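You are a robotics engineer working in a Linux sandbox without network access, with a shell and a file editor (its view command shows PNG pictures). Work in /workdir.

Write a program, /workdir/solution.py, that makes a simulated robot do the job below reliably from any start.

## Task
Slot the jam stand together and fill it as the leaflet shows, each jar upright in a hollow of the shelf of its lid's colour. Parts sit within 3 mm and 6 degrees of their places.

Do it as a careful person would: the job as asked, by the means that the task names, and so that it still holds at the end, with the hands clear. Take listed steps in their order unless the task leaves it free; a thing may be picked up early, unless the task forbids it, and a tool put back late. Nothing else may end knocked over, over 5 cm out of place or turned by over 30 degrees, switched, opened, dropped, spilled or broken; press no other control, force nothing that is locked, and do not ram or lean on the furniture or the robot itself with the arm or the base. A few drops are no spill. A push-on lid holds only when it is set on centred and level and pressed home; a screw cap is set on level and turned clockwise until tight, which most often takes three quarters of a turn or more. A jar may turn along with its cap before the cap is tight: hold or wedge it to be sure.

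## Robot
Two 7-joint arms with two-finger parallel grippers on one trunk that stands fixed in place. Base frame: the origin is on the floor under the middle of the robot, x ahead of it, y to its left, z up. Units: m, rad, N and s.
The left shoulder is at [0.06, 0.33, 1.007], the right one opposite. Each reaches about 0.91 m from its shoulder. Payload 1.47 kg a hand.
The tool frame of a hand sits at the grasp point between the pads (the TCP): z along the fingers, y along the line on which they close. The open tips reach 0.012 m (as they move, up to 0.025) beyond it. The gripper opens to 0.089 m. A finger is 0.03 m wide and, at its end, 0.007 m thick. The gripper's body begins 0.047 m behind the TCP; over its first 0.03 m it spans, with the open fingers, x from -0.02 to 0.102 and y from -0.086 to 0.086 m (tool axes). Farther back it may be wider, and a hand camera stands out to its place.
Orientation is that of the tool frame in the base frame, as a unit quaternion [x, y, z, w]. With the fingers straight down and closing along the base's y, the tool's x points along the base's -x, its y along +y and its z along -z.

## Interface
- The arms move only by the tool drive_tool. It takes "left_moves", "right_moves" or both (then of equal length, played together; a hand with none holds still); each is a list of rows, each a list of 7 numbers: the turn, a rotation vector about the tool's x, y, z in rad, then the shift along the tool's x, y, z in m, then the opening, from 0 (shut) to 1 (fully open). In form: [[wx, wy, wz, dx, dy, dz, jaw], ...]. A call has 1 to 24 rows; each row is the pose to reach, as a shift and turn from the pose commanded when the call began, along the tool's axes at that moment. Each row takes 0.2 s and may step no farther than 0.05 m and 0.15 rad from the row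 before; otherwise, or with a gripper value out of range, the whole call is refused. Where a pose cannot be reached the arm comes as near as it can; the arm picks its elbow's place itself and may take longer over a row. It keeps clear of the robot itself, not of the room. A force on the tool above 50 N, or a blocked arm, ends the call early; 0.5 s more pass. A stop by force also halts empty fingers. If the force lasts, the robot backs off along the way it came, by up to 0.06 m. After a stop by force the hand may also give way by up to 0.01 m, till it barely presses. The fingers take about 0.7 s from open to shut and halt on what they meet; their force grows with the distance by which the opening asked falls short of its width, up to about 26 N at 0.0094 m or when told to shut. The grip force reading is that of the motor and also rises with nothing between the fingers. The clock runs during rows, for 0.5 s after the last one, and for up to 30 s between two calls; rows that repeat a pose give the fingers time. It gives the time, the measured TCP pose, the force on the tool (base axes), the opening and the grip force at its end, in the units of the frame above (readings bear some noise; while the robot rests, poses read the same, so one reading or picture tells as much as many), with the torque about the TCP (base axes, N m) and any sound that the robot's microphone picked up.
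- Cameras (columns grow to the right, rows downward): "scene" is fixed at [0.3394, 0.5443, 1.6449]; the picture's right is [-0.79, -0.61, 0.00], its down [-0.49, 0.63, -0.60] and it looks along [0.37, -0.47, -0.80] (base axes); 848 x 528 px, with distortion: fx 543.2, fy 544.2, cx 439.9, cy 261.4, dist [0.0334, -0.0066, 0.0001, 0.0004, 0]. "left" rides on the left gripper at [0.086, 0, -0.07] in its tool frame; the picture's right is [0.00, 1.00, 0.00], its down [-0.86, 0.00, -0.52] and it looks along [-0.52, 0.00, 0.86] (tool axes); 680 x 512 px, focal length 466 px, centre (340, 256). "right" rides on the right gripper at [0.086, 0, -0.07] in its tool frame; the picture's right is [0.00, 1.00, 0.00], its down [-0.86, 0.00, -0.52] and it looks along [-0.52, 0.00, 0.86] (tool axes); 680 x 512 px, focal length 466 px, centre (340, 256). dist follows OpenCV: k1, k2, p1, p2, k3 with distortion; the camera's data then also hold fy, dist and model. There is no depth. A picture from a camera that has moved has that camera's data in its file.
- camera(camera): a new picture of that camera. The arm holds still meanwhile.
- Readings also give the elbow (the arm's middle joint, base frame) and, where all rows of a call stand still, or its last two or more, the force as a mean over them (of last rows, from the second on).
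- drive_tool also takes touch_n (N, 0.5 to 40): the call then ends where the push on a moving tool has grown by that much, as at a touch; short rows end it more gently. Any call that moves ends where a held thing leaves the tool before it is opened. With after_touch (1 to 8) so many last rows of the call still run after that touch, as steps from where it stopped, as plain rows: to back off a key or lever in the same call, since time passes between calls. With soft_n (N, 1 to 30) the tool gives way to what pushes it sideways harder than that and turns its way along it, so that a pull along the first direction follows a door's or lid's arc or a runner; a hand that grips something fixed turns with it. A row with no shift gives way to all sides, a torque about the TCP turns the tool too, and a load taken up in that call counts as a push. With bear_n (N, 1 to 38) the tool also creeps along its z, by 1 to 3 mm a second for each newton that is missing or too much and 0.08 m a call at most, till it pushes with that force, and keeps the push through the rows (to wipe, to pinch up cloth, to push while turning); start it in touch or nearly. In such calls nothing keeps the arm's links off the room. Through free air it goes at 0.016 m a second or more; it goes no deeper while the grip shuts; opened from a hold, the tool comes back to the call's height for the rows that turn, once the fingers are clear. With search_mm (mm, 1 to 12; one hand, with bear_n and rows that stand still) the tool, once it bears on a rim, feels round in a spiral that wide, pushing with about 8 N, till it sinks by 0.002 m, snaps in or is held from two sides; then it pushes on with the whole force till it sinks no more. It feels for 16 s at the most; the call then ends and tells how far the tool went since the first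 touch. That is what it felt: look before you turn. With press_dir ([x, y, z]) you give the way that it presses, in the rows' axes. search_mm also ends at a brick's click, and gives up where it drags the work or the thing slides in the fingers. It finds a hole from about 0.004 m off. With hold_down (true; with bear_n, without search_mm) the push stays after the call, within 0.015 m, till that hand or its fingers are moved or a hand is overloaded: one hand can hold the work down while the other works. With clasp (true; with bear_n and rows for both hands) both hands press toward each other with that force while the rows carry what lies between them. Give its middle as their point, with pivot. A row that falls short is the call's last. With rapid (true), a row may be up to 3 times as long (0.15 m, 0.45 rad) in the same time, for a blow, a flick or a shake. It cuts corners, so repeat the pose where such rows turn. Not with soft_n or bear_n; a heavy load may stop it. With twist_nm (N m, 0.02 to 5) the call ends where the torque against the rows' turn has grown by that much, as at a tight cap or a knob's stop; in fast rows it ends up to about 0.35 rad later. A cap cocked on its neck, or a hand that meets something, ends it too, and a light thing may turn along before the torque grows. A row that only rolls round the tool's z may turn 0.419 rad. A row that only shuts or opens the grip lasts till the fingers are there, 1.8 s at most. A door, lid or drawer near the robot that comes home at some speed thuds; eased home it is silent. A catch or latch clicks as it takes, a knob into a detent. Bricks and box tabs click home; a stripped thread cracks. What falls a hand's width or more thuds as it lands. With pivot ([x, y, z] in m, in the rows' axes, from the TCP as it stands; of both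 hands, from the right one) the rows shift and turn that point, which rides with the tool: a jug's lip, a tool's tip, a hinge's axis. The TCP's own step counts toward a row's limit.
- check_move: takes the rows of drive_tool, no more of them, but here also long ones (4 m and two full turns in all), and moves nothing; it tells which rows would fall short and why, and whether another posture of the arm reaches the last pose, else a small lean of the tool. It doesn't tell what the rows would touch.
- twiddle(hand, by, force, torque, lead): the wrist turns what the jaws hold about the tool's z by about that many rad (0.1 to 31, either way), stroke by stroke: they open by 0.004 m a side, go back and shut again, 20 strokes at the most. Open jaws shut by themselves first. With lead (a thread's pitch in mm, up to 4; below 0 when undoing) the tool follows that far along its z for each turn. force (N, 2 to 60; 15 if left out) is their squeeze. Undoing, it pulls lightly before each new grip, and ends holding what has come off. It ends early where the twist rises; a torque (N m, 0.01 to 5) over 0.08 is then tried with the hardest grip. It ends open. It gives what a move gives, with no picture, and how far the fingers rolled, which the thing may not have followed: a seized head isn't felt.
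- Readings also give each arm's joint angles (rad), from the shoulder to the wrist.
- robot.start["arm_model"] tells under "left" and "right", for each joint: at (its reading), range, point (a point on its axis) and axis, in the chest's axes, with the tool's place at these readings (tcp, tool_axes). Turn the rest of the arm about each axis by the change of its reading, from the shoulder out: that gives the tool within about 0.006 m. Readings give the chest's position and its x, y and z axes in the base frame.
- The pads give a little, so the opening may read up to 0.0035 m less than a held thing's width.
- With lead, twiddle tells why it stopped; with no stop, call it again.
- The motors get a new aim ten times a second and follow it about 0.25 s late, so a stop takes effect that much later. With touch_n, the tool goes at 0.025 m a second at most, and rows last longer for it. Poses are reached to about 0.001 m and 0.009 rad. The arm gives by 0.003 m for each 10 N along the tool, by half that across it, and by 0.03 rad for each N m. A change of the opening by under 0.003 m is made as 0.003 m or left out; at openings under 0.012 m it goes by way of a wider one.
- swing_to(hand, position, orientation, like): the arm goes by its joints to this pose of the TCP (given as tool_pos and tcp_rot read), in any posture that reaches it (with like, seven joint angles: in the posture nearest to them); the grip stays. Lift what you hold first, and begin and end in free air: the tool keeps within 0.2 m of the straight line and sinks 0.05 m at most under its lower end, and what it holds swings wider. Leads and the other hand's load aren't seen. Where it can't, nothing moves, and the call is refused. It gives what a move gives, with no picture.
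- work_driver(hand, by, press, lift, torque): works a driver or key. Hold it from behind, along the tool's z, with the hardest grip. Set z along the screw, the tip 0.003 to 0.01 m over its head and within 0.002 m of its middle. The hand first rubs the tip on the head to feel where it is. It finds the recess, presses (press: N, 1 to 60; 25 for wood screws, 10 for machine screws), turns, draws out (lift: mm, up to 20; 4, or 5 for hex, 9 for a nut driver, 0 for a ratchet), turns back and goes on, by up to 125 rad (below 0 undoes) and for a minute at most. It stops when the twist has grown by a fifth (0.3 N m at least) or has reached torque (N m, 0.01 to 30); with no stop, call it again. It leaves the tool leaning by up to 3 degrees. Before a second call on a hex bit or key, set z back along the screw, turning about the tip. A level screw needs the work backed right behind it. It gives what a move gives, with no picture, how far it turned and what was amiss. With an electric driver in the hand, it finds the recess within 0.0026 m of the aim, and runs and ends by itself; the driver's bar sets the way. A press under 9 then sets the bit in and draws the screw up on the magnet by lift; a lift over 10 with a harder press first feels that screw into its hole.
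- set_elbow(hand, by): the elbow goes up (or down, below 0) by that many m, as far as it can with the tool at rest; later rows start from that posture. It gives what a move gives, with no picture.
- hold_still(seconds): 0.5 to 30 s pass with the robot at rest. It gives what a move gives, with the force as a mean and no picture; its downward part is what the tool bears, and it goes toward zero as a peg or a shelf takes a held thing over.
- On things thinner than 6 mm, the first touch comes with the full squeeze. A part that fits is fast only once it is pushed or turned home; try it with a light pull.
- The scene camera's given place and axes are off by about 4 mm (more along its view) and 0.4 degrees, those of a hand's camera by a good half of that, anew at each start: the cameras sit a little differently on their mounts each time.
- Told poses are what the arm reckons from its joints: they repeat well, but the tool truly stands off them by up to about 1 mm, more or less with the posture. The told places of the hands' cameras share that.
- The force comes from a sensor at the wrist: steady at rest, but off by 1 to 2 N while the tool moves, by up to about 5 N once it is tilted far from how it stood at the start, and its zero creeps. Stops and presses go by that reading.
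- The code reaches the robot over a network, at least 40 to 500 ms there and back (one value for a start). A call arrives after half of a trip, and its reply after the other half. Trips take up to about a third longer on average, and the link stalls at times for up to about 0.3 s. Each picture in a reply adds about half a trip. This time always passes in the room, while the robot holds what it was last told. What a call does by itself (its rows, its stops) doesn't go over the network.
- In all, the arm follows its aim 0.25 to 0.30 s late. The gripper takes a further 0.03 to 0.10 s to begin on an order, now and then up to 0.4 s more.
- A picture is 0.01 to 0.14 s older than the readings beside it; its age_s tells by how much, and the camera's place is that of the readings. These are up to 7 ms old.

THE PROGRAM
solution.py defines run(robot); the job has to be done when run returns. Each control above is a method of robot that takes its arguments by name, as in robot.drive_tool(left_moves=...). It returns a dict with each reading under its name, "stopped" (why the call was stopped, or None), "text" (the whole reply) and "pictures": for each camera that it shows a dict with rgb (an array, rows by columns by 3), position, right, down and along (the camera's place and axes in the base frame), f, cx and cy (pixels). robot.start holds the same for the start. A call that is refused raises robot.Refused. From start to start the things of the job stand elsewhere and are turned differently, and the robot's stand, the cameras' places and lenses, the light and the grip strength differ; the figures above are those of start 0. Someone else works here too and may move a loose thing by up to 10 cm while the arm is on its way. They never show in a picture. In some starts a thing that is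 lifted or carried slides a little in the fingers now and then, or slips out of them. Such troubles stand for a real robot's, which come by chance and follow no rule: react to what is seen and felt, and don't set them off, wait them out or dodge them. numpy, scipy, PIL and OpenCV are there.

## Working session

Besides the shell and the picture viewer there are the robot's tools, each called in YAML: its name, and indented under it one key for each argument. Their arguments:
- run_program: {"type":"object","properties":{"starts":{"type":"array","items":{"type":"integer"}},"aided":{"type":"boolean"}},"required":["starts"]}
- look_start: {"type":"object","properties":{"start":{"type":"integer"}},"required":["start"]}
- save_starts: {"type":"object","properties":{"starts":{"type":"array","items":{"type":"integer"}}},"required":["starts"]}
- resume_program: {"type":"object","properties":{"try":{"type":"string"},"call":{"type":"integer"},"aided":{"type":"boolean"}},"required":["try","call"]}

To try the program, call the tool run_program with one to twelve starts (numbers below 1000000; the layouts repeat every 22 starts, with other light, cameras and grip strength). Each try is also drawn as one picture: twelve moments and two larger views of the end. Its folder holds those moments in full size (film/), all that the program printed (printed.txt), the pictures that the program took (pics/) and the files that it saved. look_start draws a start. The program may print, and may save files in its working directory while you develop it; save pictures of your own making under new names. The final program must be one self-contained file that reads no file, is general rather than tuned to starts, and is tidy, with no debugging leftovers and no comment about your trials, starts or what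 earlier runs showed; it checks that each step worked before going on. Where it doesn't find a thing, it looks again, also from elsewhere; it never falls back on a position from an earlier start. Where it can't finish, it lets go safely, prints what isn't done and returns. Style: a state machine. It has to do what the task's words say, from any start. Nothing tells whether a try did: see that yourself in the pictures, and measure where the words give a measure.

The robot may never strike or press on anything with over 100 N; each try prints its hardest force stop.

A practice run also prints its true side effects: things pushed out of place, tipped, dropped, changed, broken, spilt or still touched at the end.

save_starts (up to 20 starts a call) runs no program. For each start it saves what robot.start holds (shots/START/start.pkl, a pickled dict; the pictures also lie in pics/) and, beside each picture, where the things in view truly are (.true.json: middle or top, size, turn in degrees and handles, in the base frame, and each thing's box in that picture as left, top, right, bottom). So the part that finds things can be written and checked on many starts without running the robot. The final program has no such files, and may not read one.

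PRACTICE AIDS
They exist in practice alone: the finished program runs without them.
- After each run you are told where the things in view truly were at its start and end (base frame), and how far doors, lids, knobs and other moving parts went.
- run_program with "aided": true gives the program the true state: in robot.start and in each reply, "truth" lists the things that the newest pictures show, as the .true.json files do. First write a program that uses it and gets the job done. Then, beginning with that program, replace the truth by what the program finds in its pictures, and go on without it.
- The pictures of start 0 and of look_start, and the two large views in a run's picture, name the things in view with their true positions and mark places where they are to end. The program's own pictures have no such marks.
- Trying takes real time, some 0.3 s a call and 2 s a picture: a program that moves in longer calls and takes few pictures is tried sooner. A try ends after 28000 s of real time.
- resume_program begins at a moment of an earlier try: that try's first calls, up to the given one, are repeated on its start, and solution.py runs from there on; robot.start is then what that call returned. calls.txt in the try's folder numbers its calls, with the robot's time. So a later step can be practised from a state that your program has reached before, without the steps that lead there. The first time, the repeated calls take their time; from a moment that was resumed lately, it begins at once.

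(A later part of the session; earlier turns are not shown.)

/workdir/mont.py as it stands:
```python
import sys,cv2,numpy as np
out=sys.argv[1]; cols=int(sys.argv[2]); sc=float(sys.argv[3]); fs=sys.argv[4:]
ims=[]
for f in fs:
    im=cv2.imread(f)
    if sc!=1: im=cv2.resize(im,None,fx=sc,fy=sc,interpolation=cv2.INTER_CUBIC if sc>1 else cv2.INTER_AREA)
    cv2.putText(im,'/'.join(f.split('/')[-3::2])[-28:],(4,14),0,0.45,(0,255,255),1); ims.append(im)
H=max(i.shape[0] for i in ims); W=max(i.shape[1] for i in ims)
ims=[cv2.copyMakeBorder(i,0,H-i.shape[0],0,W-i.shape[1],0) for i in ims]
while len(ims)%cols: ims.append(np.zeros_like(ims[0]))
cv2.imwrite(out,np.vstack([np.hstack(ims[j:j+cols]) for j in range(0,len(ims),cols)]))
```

run_program:
  starts: [211,212,213,214,215,216,217,218,219,220,221,222]

```text
start 211: the program ran to its end; ended at 735 s after 436 calls; force stops 0; side effects: none; picture: runs/044_start211/film.png
truly, at the start (base frame, m): slate foot middle [0.634, 0.011, 0.76], turned -77.0 degrees; stepped side middle [0.603, 0.249, 0.815], turned -75.0 degrees; stepped side middle [0.615, 0.206, 0.815], turned -75.0 degrees; red jar shelf middle [0.559, 0.411, 0.768], turned 15.0 degrees; red jam jar middle [0.619, -0.171, 0.776], turned -77.0 degrees; red jam jar middle [0.698, -0.272, 0.776], turned -117.0 degrees; red jam jar middle [0.737, -0.203, 0.776], turned -157.0 degrees; orange jar shelf middle [0.535, 0.496, 0.768], turned 15.0 degrees; orange jam jar middle [0.632, -0.228, 0.776], turned -37.0 degrees; orange jam jar middle [0.672, -0.159, 0.776], turned -77.0 degrees; orange jam jar middle [0.751, -0.259, 0.776], turned -117.0 degrees; purple jar shelf middle [0.582, 0.326, 0.768], turned 15.0 degrees; purple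 jam jar middle [0.646, -0.284, 0.776], turned 3.0 degrees; purple jam jar middle [0.685, -0.215, 0.776], turned -37.0 degrees; purple jam jar middle [0.724, -0.146, 0.776], turned -77.0 degrees; ribbed parts board middle [0.572, 0.363, 0.759], turned -75.0 degrees
truly, at the end (base frame, m): slate foot middle [0.634, 0.011, 0.76], turned -77.0 degrees; stepped side middle [0.612, 0.105, 0.816], turned -77.0 degrees; stepped side middle [0.656, -0.082, 0.816], turned -77.0 degrees; red jar shelf middle [0.575, -0.003, 0.811], turned -77.0 degrees; red jam jar middle [0.562, 0.054, 0.831], turned 72.0 degrees; red jam jar middle [0.575, -0.003, 0.831], turned -133.0 degrees; red jam jar middle [0.588, -0.059, 0.831], turned -174.0 degrees; orange jar shelf middle [0.634, 0.011, 0.839], turned -76.0 degrees; orange jam jar middle [0.648, -0.045, 0.859], turned 81.0 degrees; orange jam jar middle [0.634, 0.011, 0.859], turned -138.0 degrees; orange jam jar middle [0.62, 0.067, 0.86], turned -178.0 degrees; purple jar shelf middle [0.693, 0.026, 0.867], turned -77.0 degrees; purple jam jar middle [0.681, 0.082, 0.887], turned 1.0 degrees; purple jam jar middle [0.706, -0.031, 0.887], turned 156.0 degrees; purple jam jar middle [0.693, 0.025, 0.887], turned -48.0 degrees
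The stand is built and filled.

start 212: the program ran to its end; ended at 820 s after 488 calls; force stops 0; side effects: none; picture: runs/044_start212/film.png
truly, at the start (base frame, m): slate foot middle [0.604, -0.141, 0.76], turned -100.0 degrees; stepped side middle [0.597, 0.105, 0.815], turned -98.0 degrees; stepped side middle [0.591, 0.061, 0.815], turned -98.0 degrees; red jar shelf middle [0.621, 0.272, 0.768], turned -8.0 degrees; red jam jar middle [0.461, -0.307, 0.776], turned -99.0 degrees; red jam jar middle [0.495, -0.43, 0.776], turned -139.0 degrees; red jam jar middle [0.558, -0.381, 0.776], turned -179.0 degrees; orange jar shelf middle [0.634, 0.359, 0.768], turned -8.0 degrees; orange jam jar middle [0.451, -0.364, 0.776], turned -59.0 degrees; orange jam jar middle [0.514, -0.316, 0.776], turned -99.0 degrees; orange jam jar middle [0.548, -0.439, 0.776], turned -139.0 degrees; purple jar shelf middle [0.608, 0.184, 0.768], turned -8.0 degrees; purple jam jar middle [0.442, -0.421, 0.776], turned -19.0 degrees; purple jam jar middle [0.505, -0.373, 0.776], turned -59.0 degrees; purple jam jar middle [0.567, -0.324, 0.776], turned -99.0 degrees; rimmed jar board middle [0.505, -0.373, 0.756], turned -99.0 degrees
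truly, at the end (base frame, m): slate foot middle [0.604, -0.141, 0.76], turned -100.0 degrees; stepped side middle [0.621, -0.046, 0.816], turned -100.0 degrees; stepped side middle [0.587, -0.236, 0.816], turned -100.0 degrees; red jar shelf middle [0.544, -0.13, 0.811], turned -100.0 degrees; red jam jar middle [0.554, -0.073, 0.831], turned -49.0 degrees; red jam jar middle [0.543, -0.13, 0.831], turned 16.0 degrees; red jam jar middle [0.534, -0.187, 0.831], turned -38.0 degrees; orange jar shelf middle [0.604, -0.141, 0.839], turned -100.0 degrees; orange jam jar middle [0.594, -0.199, 0.859], turned -174.0 degrees; orange jam jar middle [0.603, -0.141, 0.859], turned -80.0 degrees; orange jam jar middle [0.614, -0.084, 0.859], turned 75.0 degrees; purple jar shelf middle [0.664, -0.152, 0.867], turned 80.0 degrees; purple jam jar middle [0.674, -0.095, 0.887], turned 76.0 degrees; purple jam jar middle [0.664, -0.152, 0.887], turned -114.0 degrees; purple jam jar middle [0.654, -0.209, 0.887], turned -35.0 degrees
The stand is built and filled.

start 213: the program ran to its end; ended at 959 s after 539 calls; force stops 0; side effects: none; picture: runs/044_start213/film.png
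truly, at the start (base frame, m): slate foot middle [0.605, -0.444, 0.76], turned -120.0 degrees; stepped side middle [0.7, -0.241, 0.815], turned -131.0 degrees; stepped side middle [0.671, -0.275, 0.815], turned -131.0 degrees; red jar shelf middle [0.809, -0.113, 0.768], turned -41.0 degrees; red jam jar middle [0.402, -0.54, 0.776], turned -121.0 degrees; red jam jar middle [0.389, -0.667, 0.776], turned -161.0 degrees; red jam jar middle [0.465, -0.645, 0.776], turned 159.0 degrees; orange jar shelf middle [0.866, -0.047, 0.768], turned -41.0 degrees; orange jam jar middle [0.372, -0.59, 0.776], turned -81.0 degrees; orange jam jar middle [0.448, -0.568, 0.776], turned -121.0 degrees; orange jam jar middle [0.435, -0.695, 0.776], turned -161.0 degrees; purple jar shelf middle [0.752, -0.18, 0.768], turned -41.0 degrees; purple jam jar middle [0.342, -0.639, 0.776], turned -41.0 degrees; purple jam jar middle [0.418, -0.618, 0.776], turned -81.0 degrees; purple jam jar middle [0.495, -0.596, 0.776], turned -121.0 degrees; rimmed jar board middle [0.418, -0.618, 0.756], turned -121.0 degrees
truly, at the end (base frame, m): slate foot middle [0.605, -0.444, 0.76], turned -120.0 degrees; stepped side middle [0.558, -0.528, 0.816], turned -120.0 degrees; stepped side middle [0.652, -0.361, 0.817], turned -120.0 degrees; red jar shelf middle [0.552, -0.414, 0.811], turned -119.0 degrees; red jam jar middle [0.58, -0.363, 0.831], turned 149.0 degrees; red jam jar middle [0.552, -0.414, 0.831], turned 5.0 degrees; red jam jar middle [0.523, -0.465, 0.831], turned 159.0 degrees; orange jar shelf middle [0.605, -0.444, 0.839], turned -119.0 degrees; orange jam jar middle [0.577, -0.495, 0.859], turned -168.0 degrees; orange jam jar middle [0.605, -0.445, 0.859], turned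 -154.0 degrees; orange jam jar middle [0.633, -0.394, 0.859], turned -40.0 degrees; purple jar shelf middle [0.658, -0.475, 0.867], turned -120.0 degrees; purple jam jar middle [0.658, -0.475, 0.887], turned 4.0 degrees; purple jam jar middle [0.687, -0.424, 0.887], turned -51.0 degrees; purple jam jar middle [0.63, -0.525, 0.887], turned 14.0 degrees; rimmed jar board middle [0.419, -0.618, 0.756], turned -121.0 degrees
CARRY: the side has slid in the fingers
CARRY: the side has slid in the fingers
APPROACH: the purple jar is not where it was
The stand is built and filled.

start 214: the program ran to its end; ended at 993 s after 509 calls; force stops 0; side effects: none; picture: runs/044_start214/film.png
truly, at the start (base frame, m): slate foot middle [0.601, -0.061, 0.76], turned -84.0 degrees; stepped side middle [0.637, 0.159, 0.815], turned -85.0 degrees; stepped side middle [0.641, 0.114, 0.815], turned -85.0 degrees; red jar shelf middle [0.623, 0.326, 0.768], turned 5.0 degrees; red jam jar middle [0.567, -0.257, 0.776], turned -86.0 degrees; red jam jar middle [0.628, -0.369, 0.776], turned -126.0 degrees; red jam jar middle [0.678, -0.307, 0.776], turned -166.0 degrees; orange jar shelf middle [0.615, 0.414, 0.768], turned 5.0 degrees; orange jam jar middle [0.57, -0.315, 0.776], turned -46.0 degrees; orange jam jar middle [0.62, -0.253, 0.776], turned -86.0 degrees; orange jam jar middle [0.682, -0.365, 0.776], turned -126.0 degrees; purple jar shelf middle [0.63, 0.239, 0.768], turned 5.0 degrees; purple jam jar middle [0.574, -0.372, 0.776], turned -6.0 degrees; purple jam jar middle [0.624, -0.311, 0.776], turned -46.0 degrees; purple jam jar middle [0.674, -0.25, 0.776], turned -86.0 degrees; ribbed parts board middle [0.627, 0.277, 0.759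], turned -85.0 degrees
truly, at the end (base frame, m): slate foot middle [0.601, -0.061, 0.76], turned -84.0 degrees; stepped side middle [0.591, 0.035, 0.816], turned -84.0 degrees; stepped side middle [0.61, -0.156, 0.816], turned -84.0 degrees; red jar shelf middle [0.54, -0.067, 0.811], turned -85.0 degrees; red jam jar middle [0.54, -0.067, 0.831], turned 56.0 degrees; red jam jar middle [0.534, -0.009, 0.831], turned 30.0 degrees; red jam jar middle [0.545, -0.125, 0.831], turned -148.0 degrees; orange jar shelf middle [0.601, -0.061, 0.839], turned 95.0 degrees; orange jam jar middle [0.596, -0.004, 0.859], turned -161.0 degrees; orange jam jar middle [0.601, -0.062, 0.859], turned 159.0 degrees; orange jam jar middle [0.607, -0.119, 0.859], turned 44.0 degrees; purple jar shelf middle [0.661, -0.054, 0.867], turned -84.0 degrees; purple jam jar middle [0.662, -0.055, 0.887], turned -15.0 degrees; purple jam jar middle [0.656, 0.003, 0.887], turned 154.0 degrees; purple jam jar middle [0.667, -0.113, 0.887], turned -96.0 degrees
SEAT: the side has slid in the fingers
CARRY: the part left the fingers
APPROACH: the orange jar is not where it was
The stand is built and filled.

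start 215: the program ran to its end; ended at 1602 s after 548 calls; force stops 0; side effects: none; picture: runs/044_start215/film.png
truly, at the start (base frame, m): slate foot middle [0.619, 0.006, 0.76], turned -85.0 degrees; stepped side middle [0.558, 0.219, 0.815], turned -77.0 degrees; stepped side middle [0.568, 0.175, 0.815], turned -77.0 degrees; red jar shelf middle [0.521, 0.382, 0.768], turned 13.0 degrees; red jam jar middle [0.475, -0.206, 0.776], turned -87.0 degrees; red jam jar middle [0.535, -0.319, 0.776], turned -127.0 degrees; red jam jar middle [0.586, -0.258, 0.776], turned -167.0 degrees; orange jar shelf middle [0.502, 0.468, 0.768], turned 13.0 degrees; orange jam jar middle [0.478, -0.264, 0.776], turned -47.0 degrees; orange jam jar middle [0.529, -0.203, 0.776], turned -87.0 degrees; orange jam jar middle [0.589, -0.316, 0.776], turned -127.0 degrees; purple jar shelf middle [0.54, 0.297, 0.768], turned 13.0 degrees; purple jam jar middle [0.481, -0.322, 0.776], turned -7.0 degrees; purple jam jar middle [0.532, -0.261, 0.776], turned -47.0 degrees; purple jam jar middle [0.583, -0.2, 0.776], turned -87.0 degrees; rimmed jar board middle [0.532, -0.261, 0.756], turned -87.0 degrees
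truly, at the end (base frame, m): slate foot middle [0.619, 0.006, 0.76], turned -85.0 degrees; stepped side middle [0.628, -0.089, 0.816], turned -85.0 degrees; stepped side middle [0.61, 0.102, 0.816], turned -85.0 degrees; red jar shelf middle [0.558, 0.001, 0.811], turned -85.0 degrees; red jam jar middle [0.475, -0.206, 0.776], turned -87.0 degrees; red jam jar middle [0.535, -0.319, 0.776], turned -127.0 degrees; red jam jar middle [0.586, -0.258, 0.776], turned -167.0 degrees; orange jar shelf middle [0.619, 0.006, 0.839], turned -85.0 degrees; orange jam jar middle [0.614, 0.064, 0.859], turned 18.0 degrees; orange jam jar middle [0.619, 0.007, 0.859], turned -65.0 degrees; orange jam jar middle [0.627, -0.038, 0.86], turned 139.0 degrees; purple jar shelf middle [0.68, 0.012, 0.867], turned -85.0 degrees; purple jam jar middle [0.68, 0.012, 0.887], turned 16.0 degrees; purple jam jar middle [0.685, -0.046, 0.887], turned -27.0 degrees; purple jam jar middle [0.675, 0.07, 0.887], turned -97.0 degrees
CARRY: the part left the fingers
Not done: still to be put in: orange jar, red jar, red jar, red jar

start 216: the program ran to its end; ended at 932 s after 500 calls; force stops 0; side effects: none; picture: runs/044_start216/film.png
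truly, at the start (base frame, m): slate foot middle [0.547, -0.414, 0.76], turned -124.0 degrees; stepped side middle [0.718, -0.242, 0.815], turned -116.0 degrees; stepped side middle [0.698, -0.282, 0.815], turned -116.0 degrees; red jar shelf middle [0.792, -0.091, 0.768], turned -26.0 degrees; red jam jar middle [0.419, -0.539, 0.776], turned -121.0 degrees; red jam jar middle [0.405, -0.667, 0.776], turned -161.0 degrees; red jam jar middle [0.481, -0.645, 0.776], turned 159.0 degrees; orange jar shelf middle [0.83, -0.012, 0.768], turned -26.0 degrees; orange jam jar middle [0.389, -0.589, 0.776], turned -81.0 degrees; orange jam jar middle [0.466, -0.568, 0.776], turned -121.0 degrees; orange jam jar middle [0.451, -0.695, 0.776], turned -161.0 degrees; purple jar shelf middle [0.753, -0.17, 0.768], turned -26.0 degrees; purple jam jar middle [0.359, -0.638, 0.776], turned -41.0 degrees; purple jam jar middle [0.435, -0.617, 0.776], turned -81.0 degrees; purple jam jar middle [0.512, -0.596, 0.776], turned -121.0 degrees; rimmed jar board middle [0.435, -0.617, 0.756], turned -121.0 degrees
truly, at the end (base frame, m): slate foot middle [0.547, -0.414, 0.76], turned -124.0 degrees; stepped side middle [0.601, -0.335, 0.817], turned -124.0 degrees; stepped side middle [0.493, -0.493, 0.816], turned -124.0 degrees; red jar shelf middle [0.497, -0.38, 0.811], turned -124.0 degrees; red jam jar middle [0.529, -0.332, 0.831], turned 100.0 degrees; red jam jar middle [0.497, -0.38, 0.831], turned 180.0 degrees; red jam jar middle [0.464, -0.427, 0.831], turned 154.0 degrees; orange jar shelf middle [0.547, -0.414, 0.839], turned -125.0 degrees; orange jam jar middle [0.547, -0.415, 0.859], turned 34.0 degrees; orange jam jar middle [0.58, -0.367, 0.859], turned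 -156.0 degrees; orange jam jar middle [0.513, -0.462, 0.859], turned -46.0 degrees; purple jar shelf middle [0.597, -0.449, 0.867], turned -124.0 degrees; purple jam jar middle [0.565, -0.496, 0.887], turned 28.0 degrees; purple jam jar middle [0.629, -0.401, 0.887], turned 154.0 degrees; purple jam jar middle [0.597, -0.448, 0.887], turned -6.0 degrees; rimmed jar board middle [0.435, -0.617, 0.756], turned -121.0 degrees
The stand is built and filled.

start 217: the program ran to its end; ended at 1026 s after 502 calls; force stops 0; side effects: none; picture: runs/044_start217/film.png
truly, at the start (base frame, m): slate foot middle [0.549, -0.158, 0.76], turned -179.0 degrees; stepped side middle [0.617, 0.08, 0.815], turned -101.0 degrees; stepped side middle [0.608, 0.035, 0.815], turned -101.0 degrees; red jar shelf middle [0.648, 0.245, 0.768], turned -11.0 degrees; red jam jar middle [0.506, -0.337, 0.776], turned -96.0 degrees; red jam jar middle [0.548, -0.458, 0.776], turned -136.0 degrees; red jam jar middle [0.607, -0.406, 0.776], turned -176.0 degrees; orange jar shelf middle [0.664, 0.331, 0.768], turned -11.0 degrees; orange jam jar middle [0.5, -0.395, 0.776], turned -56.0 degrees; orange jam jar middle [0.56, -0.343, 0.776], turned -96.0 degrees; orange jam jar middle [0.602, -0.463, 0.776], turned -136.0 degrees; purple jar shelf middle [0.631, 0.158, 0.768], turned -11.0 degrees; purple jam jar middle [0.494, -0.453, 0.776], turned -16.0 degrees; purple jam jar middle [0.554, -0.4, 0.776], turned -56.0 degrees; purple jam jar middle [0.613, -0.348, 0.776], turned -96.0 degrees; rimmed jar board middle [0.554, -0.4, 0.756], turned -96.0 degrees
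truly, at the end (base frame, m): slate foot middle [0.549, -0.158, 0.76], turned -179.0 degrees; stepped side middle [0.645, -0.157, 0.816], turned -179.0 degrees; stepped side middle [0.453, -0.159, 0.816], turned -179.0 degrees; red jar shelf middle [0.548, -0.097, 0.811], turned 1.0 degrees; red jam jar middle [0.605, -0.096, 0.831], turned -170.0 degrees; red jam jar middle [0.547, -0.097, 0.831], turned 120.0 degrees; red jam jar middle [0.489, -0.097, 0.831], turned -10.0 degrees; orange jar shelf middle [0.549, -0.158, 0.84], turned 1.0 degrees; orange jam jar middle [0.49, -0.158, 0.86], turned -26.0 degrees; orange jam jar middle [0.548, -0.157, 0.86], turned 22.0 degrees; orange jam jar middle [0.606, -0.156, 0.86], turned 29.0 degrees; purple jar shelf middle [0.549, -0.219, 0.867], turned 1.0 degrees; purple jam jar middle [0.608, -0.218, 0.887], turned 45.0 degrees; purple jam jar middle [0.491, -0.22, 0.887], turned -10.0 degrees; purple jam jar middle [0.549, -0.219, 0.887], turned -140.0 degrees
CARRY: the side has slid in the fingers
CARRY: the part left the fingers
CARRY: the part left the fingers
The stand is built and filled.

start 218: the program ran to its end; ended at 985 s after 525 calls; force stops 0; side effects: none; picture: runs/044_start218/film.png
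truly, at the start (base frame, m): slate foot middle [0.7, -0.216, 0.76], turned -89.0 degrees; stepped side middle [0.647, 0.01, 0.815], turned -100.0 degrees; stepped side middle [0.639, -0.034, 0.815], turned -100.0 degrees; red jar shelf middle [0.676, 0.176, 0.768], turned -10.0 degrees; red jam jar middle [0.597, -0.391, 0.776], turned -95.0 degrees; red jam jar middle [0.64, -0.511, 0.776], turned -135.0 degrees; red jam jar middle [0.699, -0.458, 0.776], turned -175.0 degrees; orange jar shelf middle [0.691, 0.262, 0.768], turned -10.0 degrees; orange jam jar middle [0.591, -0.449, 0.776], turned -55.0 degrees; orange jam jar middle [0.65, -0.396, 0.776], turned -95.0 degrees; orange jam jar middle [0.694, -0.516, 0.776], turned -135.0 degrees; purple jar shelf middle [0.661, 0.089, 0.768], turned -10.0 degrees; purple jam jar middle [0.586, -0.507, 0.776], turned -15.0 degrees; purple jam jar middle [0.645, -0.454, 0.776], turned -55.0 degrees; purple jam jar middle [0.704, -0.401, 0.776], turned -95.0 degrees; rimmed jar board middle [0.645, -0.454, 0.756], turned -95.0 degrees
truly, at the end (base frame, m): slate foot middle [0.7, -0.216, 0.76], turned -89.0 degrees; stepped side middle [0.698, -0.12, 0.816], turned -89.0 degrees; stepped side middle [0.702, -0.312, 0.816], turned -89.0 degrees; red jar shelf middle [0.639, -0.217, 0.811], turned -89.0 degrees; red jam jar middle [0.637, -0.16, 0.831], turned -124.0 degrees; red jam jar middle [0.639, -0.218, 0.831], turned -148.0 degrees; red jam jar middle [0.64, -0.275, 0.831], turned -173.0 degrees; orange jar shelf middle [0.7, -0.216, 0.839], turned -89.0 degrees; orange jam jar middle [0.699, -0.216, 0.859], turned 174.0 degrees; orange jam jar middle [0.701, -0.274, 0.859], turned -109.0 degrees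; orange jam jar middle [0.698, -0.158, 0.859], turned -117.0 degrees; purple jar shelf middle [0.761, -0.216, 0.867], turned 91.0 degrees; purple jam jar middle [0.76, -0.158, 0.887], turned -29.0 degrees; purple jam jar middle [0.761, -0.216, 0.887], turned 34.0 degrees; purple jam jar middle [0.762, -0.274, 0.887], turned -3.0 degrees
The stand is built and filled.

start 219: the program ran to its end; ended at 919 s after 506 calls; force stops 0; side effects: none; picture: runs/044_start219/film.png
truly, at the start (base frame, m): slate foot middle [0.631, -0.149, 0.76], turned -95.0 degrees; stepped side middle [0.705, 0.056, 0.815], turned -90.0 degrees; stepped side middle [0.704, 0.011, 0.815], turned -90.0 degrees; red jar shelf middle [0.706, 0.224, 0.768], turned 0.0 degrees; red jam jar middle [0.575, -0.326, 0.776], turned -98.0 degrees; red jam jar middle [0.613, -0.448, 0.776], turned -138.0 degrees; red jam jar middle [0.674, -0.398, 0.776], turned -178.0 degrees; orange jar shelf middle [0.707, 0.312, 0.768], turned 0.0 degrees; orange jam jar middle [0.567, -0.383, 0.776], turned -58.0 degrees; orange jam jar middle [0.628, -0.333, 0.776], turned -98.0 degrees; orange jam jar middle [0.666, -0.455, 0.776], turned -138.0 degrees; purple jar shelf middle [0.706, 0.136, 0.768], turned 0.0 degrees; purple jam jar middle [0.559, -0.44, 0.776], turned -18.0 degrees; purple jam jar middle [0.62, -0.39, 0.776], turned -58.0 degrees; purple jam jar middle [0.682, -0.34, 0.776], turned -98.0 degrees; ribbed parts board middle [0.706, 0.174, 0.759], turned -90.0 degrees
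truly, at the end (base frame, m): slate foot middle [0.631, -0.149, 0.76], turned -95.0 degrees; stepped side middle [0.638, -0.053, 0.817], turned -94.0 degrees; stepped side middle [0.623, -0.244, 0.816], turned -94.0 degrees; red jar shelf middle [0.57, -0.144, 0.811], turned 85.0 degrees; red jam jar middle [0.565, -0.202, 0.831], turned 33.0 degrees; red jam jar middle [0.571, -0.144, 0.831], turned 23.0 degrees; red jam jar middle [0.575, -0.086, 0.831], turned 178.0 degrees; orange jar shelf middle [0.631, -0.149, 0.839], turned -94.0 degrees; orange jam jar middle [0.627, -0.207, 0.859], turned 59.0 degrees; orange jam jar middle [0.631, -0.149, 0.859], turned -88.0 degrees; orange jam jar middle [0.635, -0.091, 0.859], turned 53.0 degrees; purple jar shelf middle [0.692, -0.154, 0.867], turned 85.0 degrees; purple jam jar middle [0.692, -0.153, 0.887], turned 83.0 degrees; purple jam jar middle [0.687, -0.212, 0.887], turned -137.0 degrees; purple jam jar middle [0.697, -0.096, 0.887], turned 153.0 degrees
APPROACH: the orange jar is not where it was
The stand is built and filled.

start 220: the program ran to its end; ended at 990 s after 493 calls; force stops 0; side effects: none; picture: runs/044_start220/film.png
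truly, at the start (base frame, m): slate foot middle [0.741, -0.071, 0.76], turned -13.0 degrees; stepped side middle [0.715, 0.163, 0.815], turned -99.0 degrees; stepped side middle [0.709, 0.119, 0.815], turned -99.0 degrees; red jar shelf middle [0.741, 0.329, 0.768], turned -9.0 degrees; red jam jar middle [0.632, -0.265, 0.776], turned -94.0 degrees; red jam jar middle [0.678, -0.384, 0.776], turned -134.0 degrees; red jam jar middle [0.736, -0.33, 0.776], turned -174.0 degrees; orange jar shelf middle [0.754, 0.416, 0.768], turned -9.0 degrees; orange jam jar middle [0.628, -0.323, 0.776], turned -54.0 degrees; orange jam jar middle [0.686, -0.268, 0.776], turned -94.0 degrees; orange jam jar middle [0.732, -0.388, 0.776], turned -134.0 degrees; purple jar shelf middle [0.727, 0.242, 0.768], turned -9.0 degrees; purple jam jar middle [0.625, -0.381, 0.776], turned -14.0 degrees; purple jam jar middle [0.682, -0.326, 0.776], turned -54.0 degrees; purple jam jar middle [0.746, -0.265, 0.776], turned -77.0 degrees; rimmed jar board middle [0.682, -0.326, 0.756], turned -94.0 degrees
truly, at the end (base frame, m): slate foot middle [0.741, -0.071, 0.76], turned -13.0 degrees; stepped side middle [0.647, -0.05, 0.816], turned -13.0 degrees; stepped side middle [0.834, -0.093, 0.816], turned -13.0 degrees; red jar shelf middle [0.727, -0.131, 0.811], turned -13.0 degrees; red jam jar middle [0.783, -0.145, 0.831], turned -152.0 degrees; red jam jar middle [0.727, -0.131, 0.831], turned -125.0 degrees; orange jar shelf middle [0.741, -0.071, 0.839], turned -13.0 degrees; orange jam jar middle [0.796, -0.084, 0.859], turned -111.0 degrees; orange jam jar middle [0.74, -0.072, 0.859], turned -47.0 degrees; orange jam jar middle [0.683, -0.059, 0.859], turned -117.0 degrees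; purple jar shelf middle [0.754, -0.012, 0.867], turned -13.0 degrees; purple jam jar middle [0.698, 0.001, 0.887], turned 8.0 degrees; purple jam jar middle [0.81, -0.026, 0.887], turned -45.0 degrees
APPROACH: the side is not where it was
The stand is built and filled.

start 221: the program ran to its end; ended at 838 s after 478 calls; force stops 0; side effects: none; picture: runs/044_start221/film.png
truly, at the start (base frame, m): slate foot middle [0.494, -0.031, 0.76], turned -173.0 degrees; stepped side middle [0.42, 0.192, 0.815], turned -79.0 degrees; stepped side middle [0.428, 0.148, 0.815], turned -79.0 degrees; red jar shelf middle [0.389, 0.358, 0.768], turned 11.0 degrees; red jam jar middle [0.461, -0.227, 0.776], turned -72.0 degrees; red jam jar middle [0.549, -0.321, 0.776], turned -112.0 degrees; red jam jar middle [0.582, -0.249, 0.776], turned -152.0 degrees; orange jar shelf middle [0.373, 0.444, 0.768], turned 11.0 degrees; orange jam jar middle [0.479, -0.282, 0.776], turned -32.0 degrees; orange jam jar middle [0.512, -0.21, 0.776], turned -72.0 degrees; orange jam jar middle [0.6, -0.304, 0.776], turned -112.0 degrees; purple jar shelf middle [0.405, 0.271, 0.768], turned 11.0 degrees; purple jam jar middle [0.497, -0.338, 0.776], turned 8.0 degrees; purple jam jar middle [0.53, -0.266, 0.776], turned -32.0 degrees; purple jam jar middle [0.563, -0.193, 0.776], turned -72.0 degrees; ribbed parts board middle [0.398, 0.308, 0.759], turned -79.0 degrees
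truly, at the end (base frame, m): slate foot middle [0.494, -0.031, 0.76], turned -173.0 degrees; stepped side middle [0.399, -0.042, 0.816], turned -174.0 degrees; stepped side middle [0.59, -0.02, 0.816], turned -173.0 degrees; red jar shelf middle [0.488, 0.03, 0.812], turned -174.0 degrees; red jam jar middle [0.545, 0.037, 0.832], turned 157.0 degrees; red jam jar middle [0.487, 0.031, 0.832], turned 11.0 degrees; red jam jar middle [0.43, 0.023, 0.831], turned -116.0 degrees; orange jar shelf middle [0.494, -0.031, 0.839], turned 6.0 degrees; orange jam jar middle [0.494, -0.03, 0.859], turned 36.0 degrees; orange jam jar middle [0.551, -0.024, 0.859], turned -170.0 degrees; orange jam jar middle [0.436, -0.037, 0.859], turned -45.0 degrees; purple jar shelf middle [0.501, -0.091, 0.867], turned -174.0 degrees; purple jam jar middle [0.444, -0.097, 0.887], turned 0.0 degrees; purple jam jar middle [0.559, -0.085, 0.887], turned -70.0 degrees; purple jam jar middle [0.502, -0.092, 0.887], turned 70.0 degrees
APPROACH: the orange jar is not where it was
The stand is built and filled.

start 222: the program ran to its end; ended at 1021 s after 539 calls; force stops 0; side effects: none; picture: runs/044_start222/film.png
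truly, at the start (base frame, m): slate foot middle [0.404, -0.063, 0.76], turned -81.0 degrees; stepped side middle [0.342, 0.152, 0.815], turned -92.0 degrees; stepped side middle [0.34, 0.107, 0.815], turned -92.0 degrees; red jar shelf middle [0.347, 0.32, 0.768], turned -2.0 degrees; red jam jar middle [0.287, -0.256, 0.776], turned -89.0 degrees; red jam jar middle [0.343, -0.371, 0.776], turned -129.0 degrees; red jam jar middle [0.396, -0.312, 0.776], turned -169.0 degrees; orange jar shelf middle [0.349, 0.408, 0.768], turned -2.0 degrees; orange jam jar middle [0.288, -0.314, 0.776], turned -49.0 degrees; orange jam jar middle [0.341, -0.255, 0.776], turned -89.0 degrees; orange jam jar middle [0.397, -0.37, 0.776], turned -129.0 degrees; purple jar shelf middle [0.344, 0.232, 0.768], turned -2.0 degrees; purple jam jar middle [0.289, -0.372, 0.776], turned -9.0 degrees; purple jam jar middle [0.342, -0.313, 0.776], turned -49.0 degrees; purple jam jar middle [0.395, -0.254, 0.776], turned -89.0 degrees; leaflet middle [0.649, 0.005, 0.883], turned -89.0 degrees
truly, at the end (base frame, m): slate foot middle [0.404, -0.063, 0.76], turned -81.0 degrees; stepped side middle [0.418, -0.158, 0.816], turned -82.0 degrees; stepped side middle [0.39, 0.032, 0.816], turned -81.0 degrees; red jar shelf middle [0.344, -0.072, 0.811], turned -82.0 degrees; red jam jar middle [0.344, -0.072, 0.831], turned 27.0 degrees; red jam jar middle [0.352, -0.129, 0.831], turned -16.0 degrees; red jam jar middle [0.336, -0.014, 0.831], turned 76.0 degrees; orange jar shelf middle [0.404, -0.063, 0.839], turned -81.0 degrees; orange jam jar middle [0.395, -0.006, 0.859], turned -145.0 degrees; orange jam jar middle [0.404, -0.063, 0.859], turned -21.0 degrees; orange jam jar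 middle [0.413, -0.121, 0.859], turned -13.0 degrees; purple jar shelf middle [0.465, -0.054, 0.867], turned -81.0 degrees; purple jam jar middle [0.473, -0.111, 0.887], turned -30.0 degrees
GRASP: the part left the fingers
CARRY: the part left the fingers
The stand is built and filled.
```

```bash
cd /workdir; ls runs/044_start215/pics | grep png | tail -75 | tr '\n' ' '; echo; grep -n -iE "left the|thud|stopped" runs/044_start215/calls.txt | tail; sed -n 325,345p runs/044_start215/calls.txt | cut -c1-150; ls runs/044_start220/pics | grep png | tail -3; ls runs/044_start222/pics | grep png | tail -3
```

```text
324_left.png 327_left.png 335_left.png 343_right.png 345_right.png 348_right.png 353_right.png 356_right.png 365_right.png 369_right.png 371_right.png 374_right.png 384_right.png 386_right.png 390_right.png 397_left.png 399_left.png 401_left.png 408_right.png 410_right.png 414_right.png 417_right.png 419_right.png 423_right.png 430_left.png 432_left.png 434_left.png 440_right.png 442_right.png 447_right.png 450_right.png 452_right.png 457_right.png 459_right.png 461_right.png 465_right.png 472_left.png 474_left.png 476_left.png 483_right.png 485_right.png 489_right.png 491_right.png 493_right.png 497_right.png 504_left.png 506_left.png 508_left.png 514_right.png 516_right.png 521_right.png 524_right.png 526_right.png 530_right.png 533_right.png 535_right.png 539_right.png 545_left.png 547_left.png 549_left.png 556_right.png 558_right.png 562_right.png 564_right.png 566_right.png 570_right.png 577_left.png 579_left.png 581_left.png 587_right.png 589_right.png 593_right.png 597_right.png 599_right.png 603_right.png 
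325 650.1 s drive_tool
326 650.4 s camera
327 653.3 s drive_tool
328 654.8 s drive_tool
329 655.1 s camera
330 657.2 s drive_tool
331 663.1 s drive_tool
332 668.8 s drive_tool
333 670.4 s drive_tool
334 671.7 s drive_tool
335 673.2 s drive_tool
336 679.3 s drive_tool
337 680.5 s drive_tool
338 680.8 s camera
339 684.9 s drive_tool
340 685.2 s camera
341 687.2 s drive_tool
342 691.8 s swing_to
343 694.5 s drive_tool
344 694.9 s camera
345 724.4 s drive_tool
535_right.png
537_right.png
541_right.png
581_right.png
583_right.png
587_right.png
```

```bash
cd /workdir && cd runs && python3 ../mont.py ../tmp/a.png 3 0.9 044_start215/pics/{365,369,371,374,384,386}_right.png && python3 ../mont.py ../tmp/b.png 3 0.8 044_start220/pics/{535,537,541}_right.png 044_start222/pics/{581,583,587}_right.png
```

```text
(no output)
```

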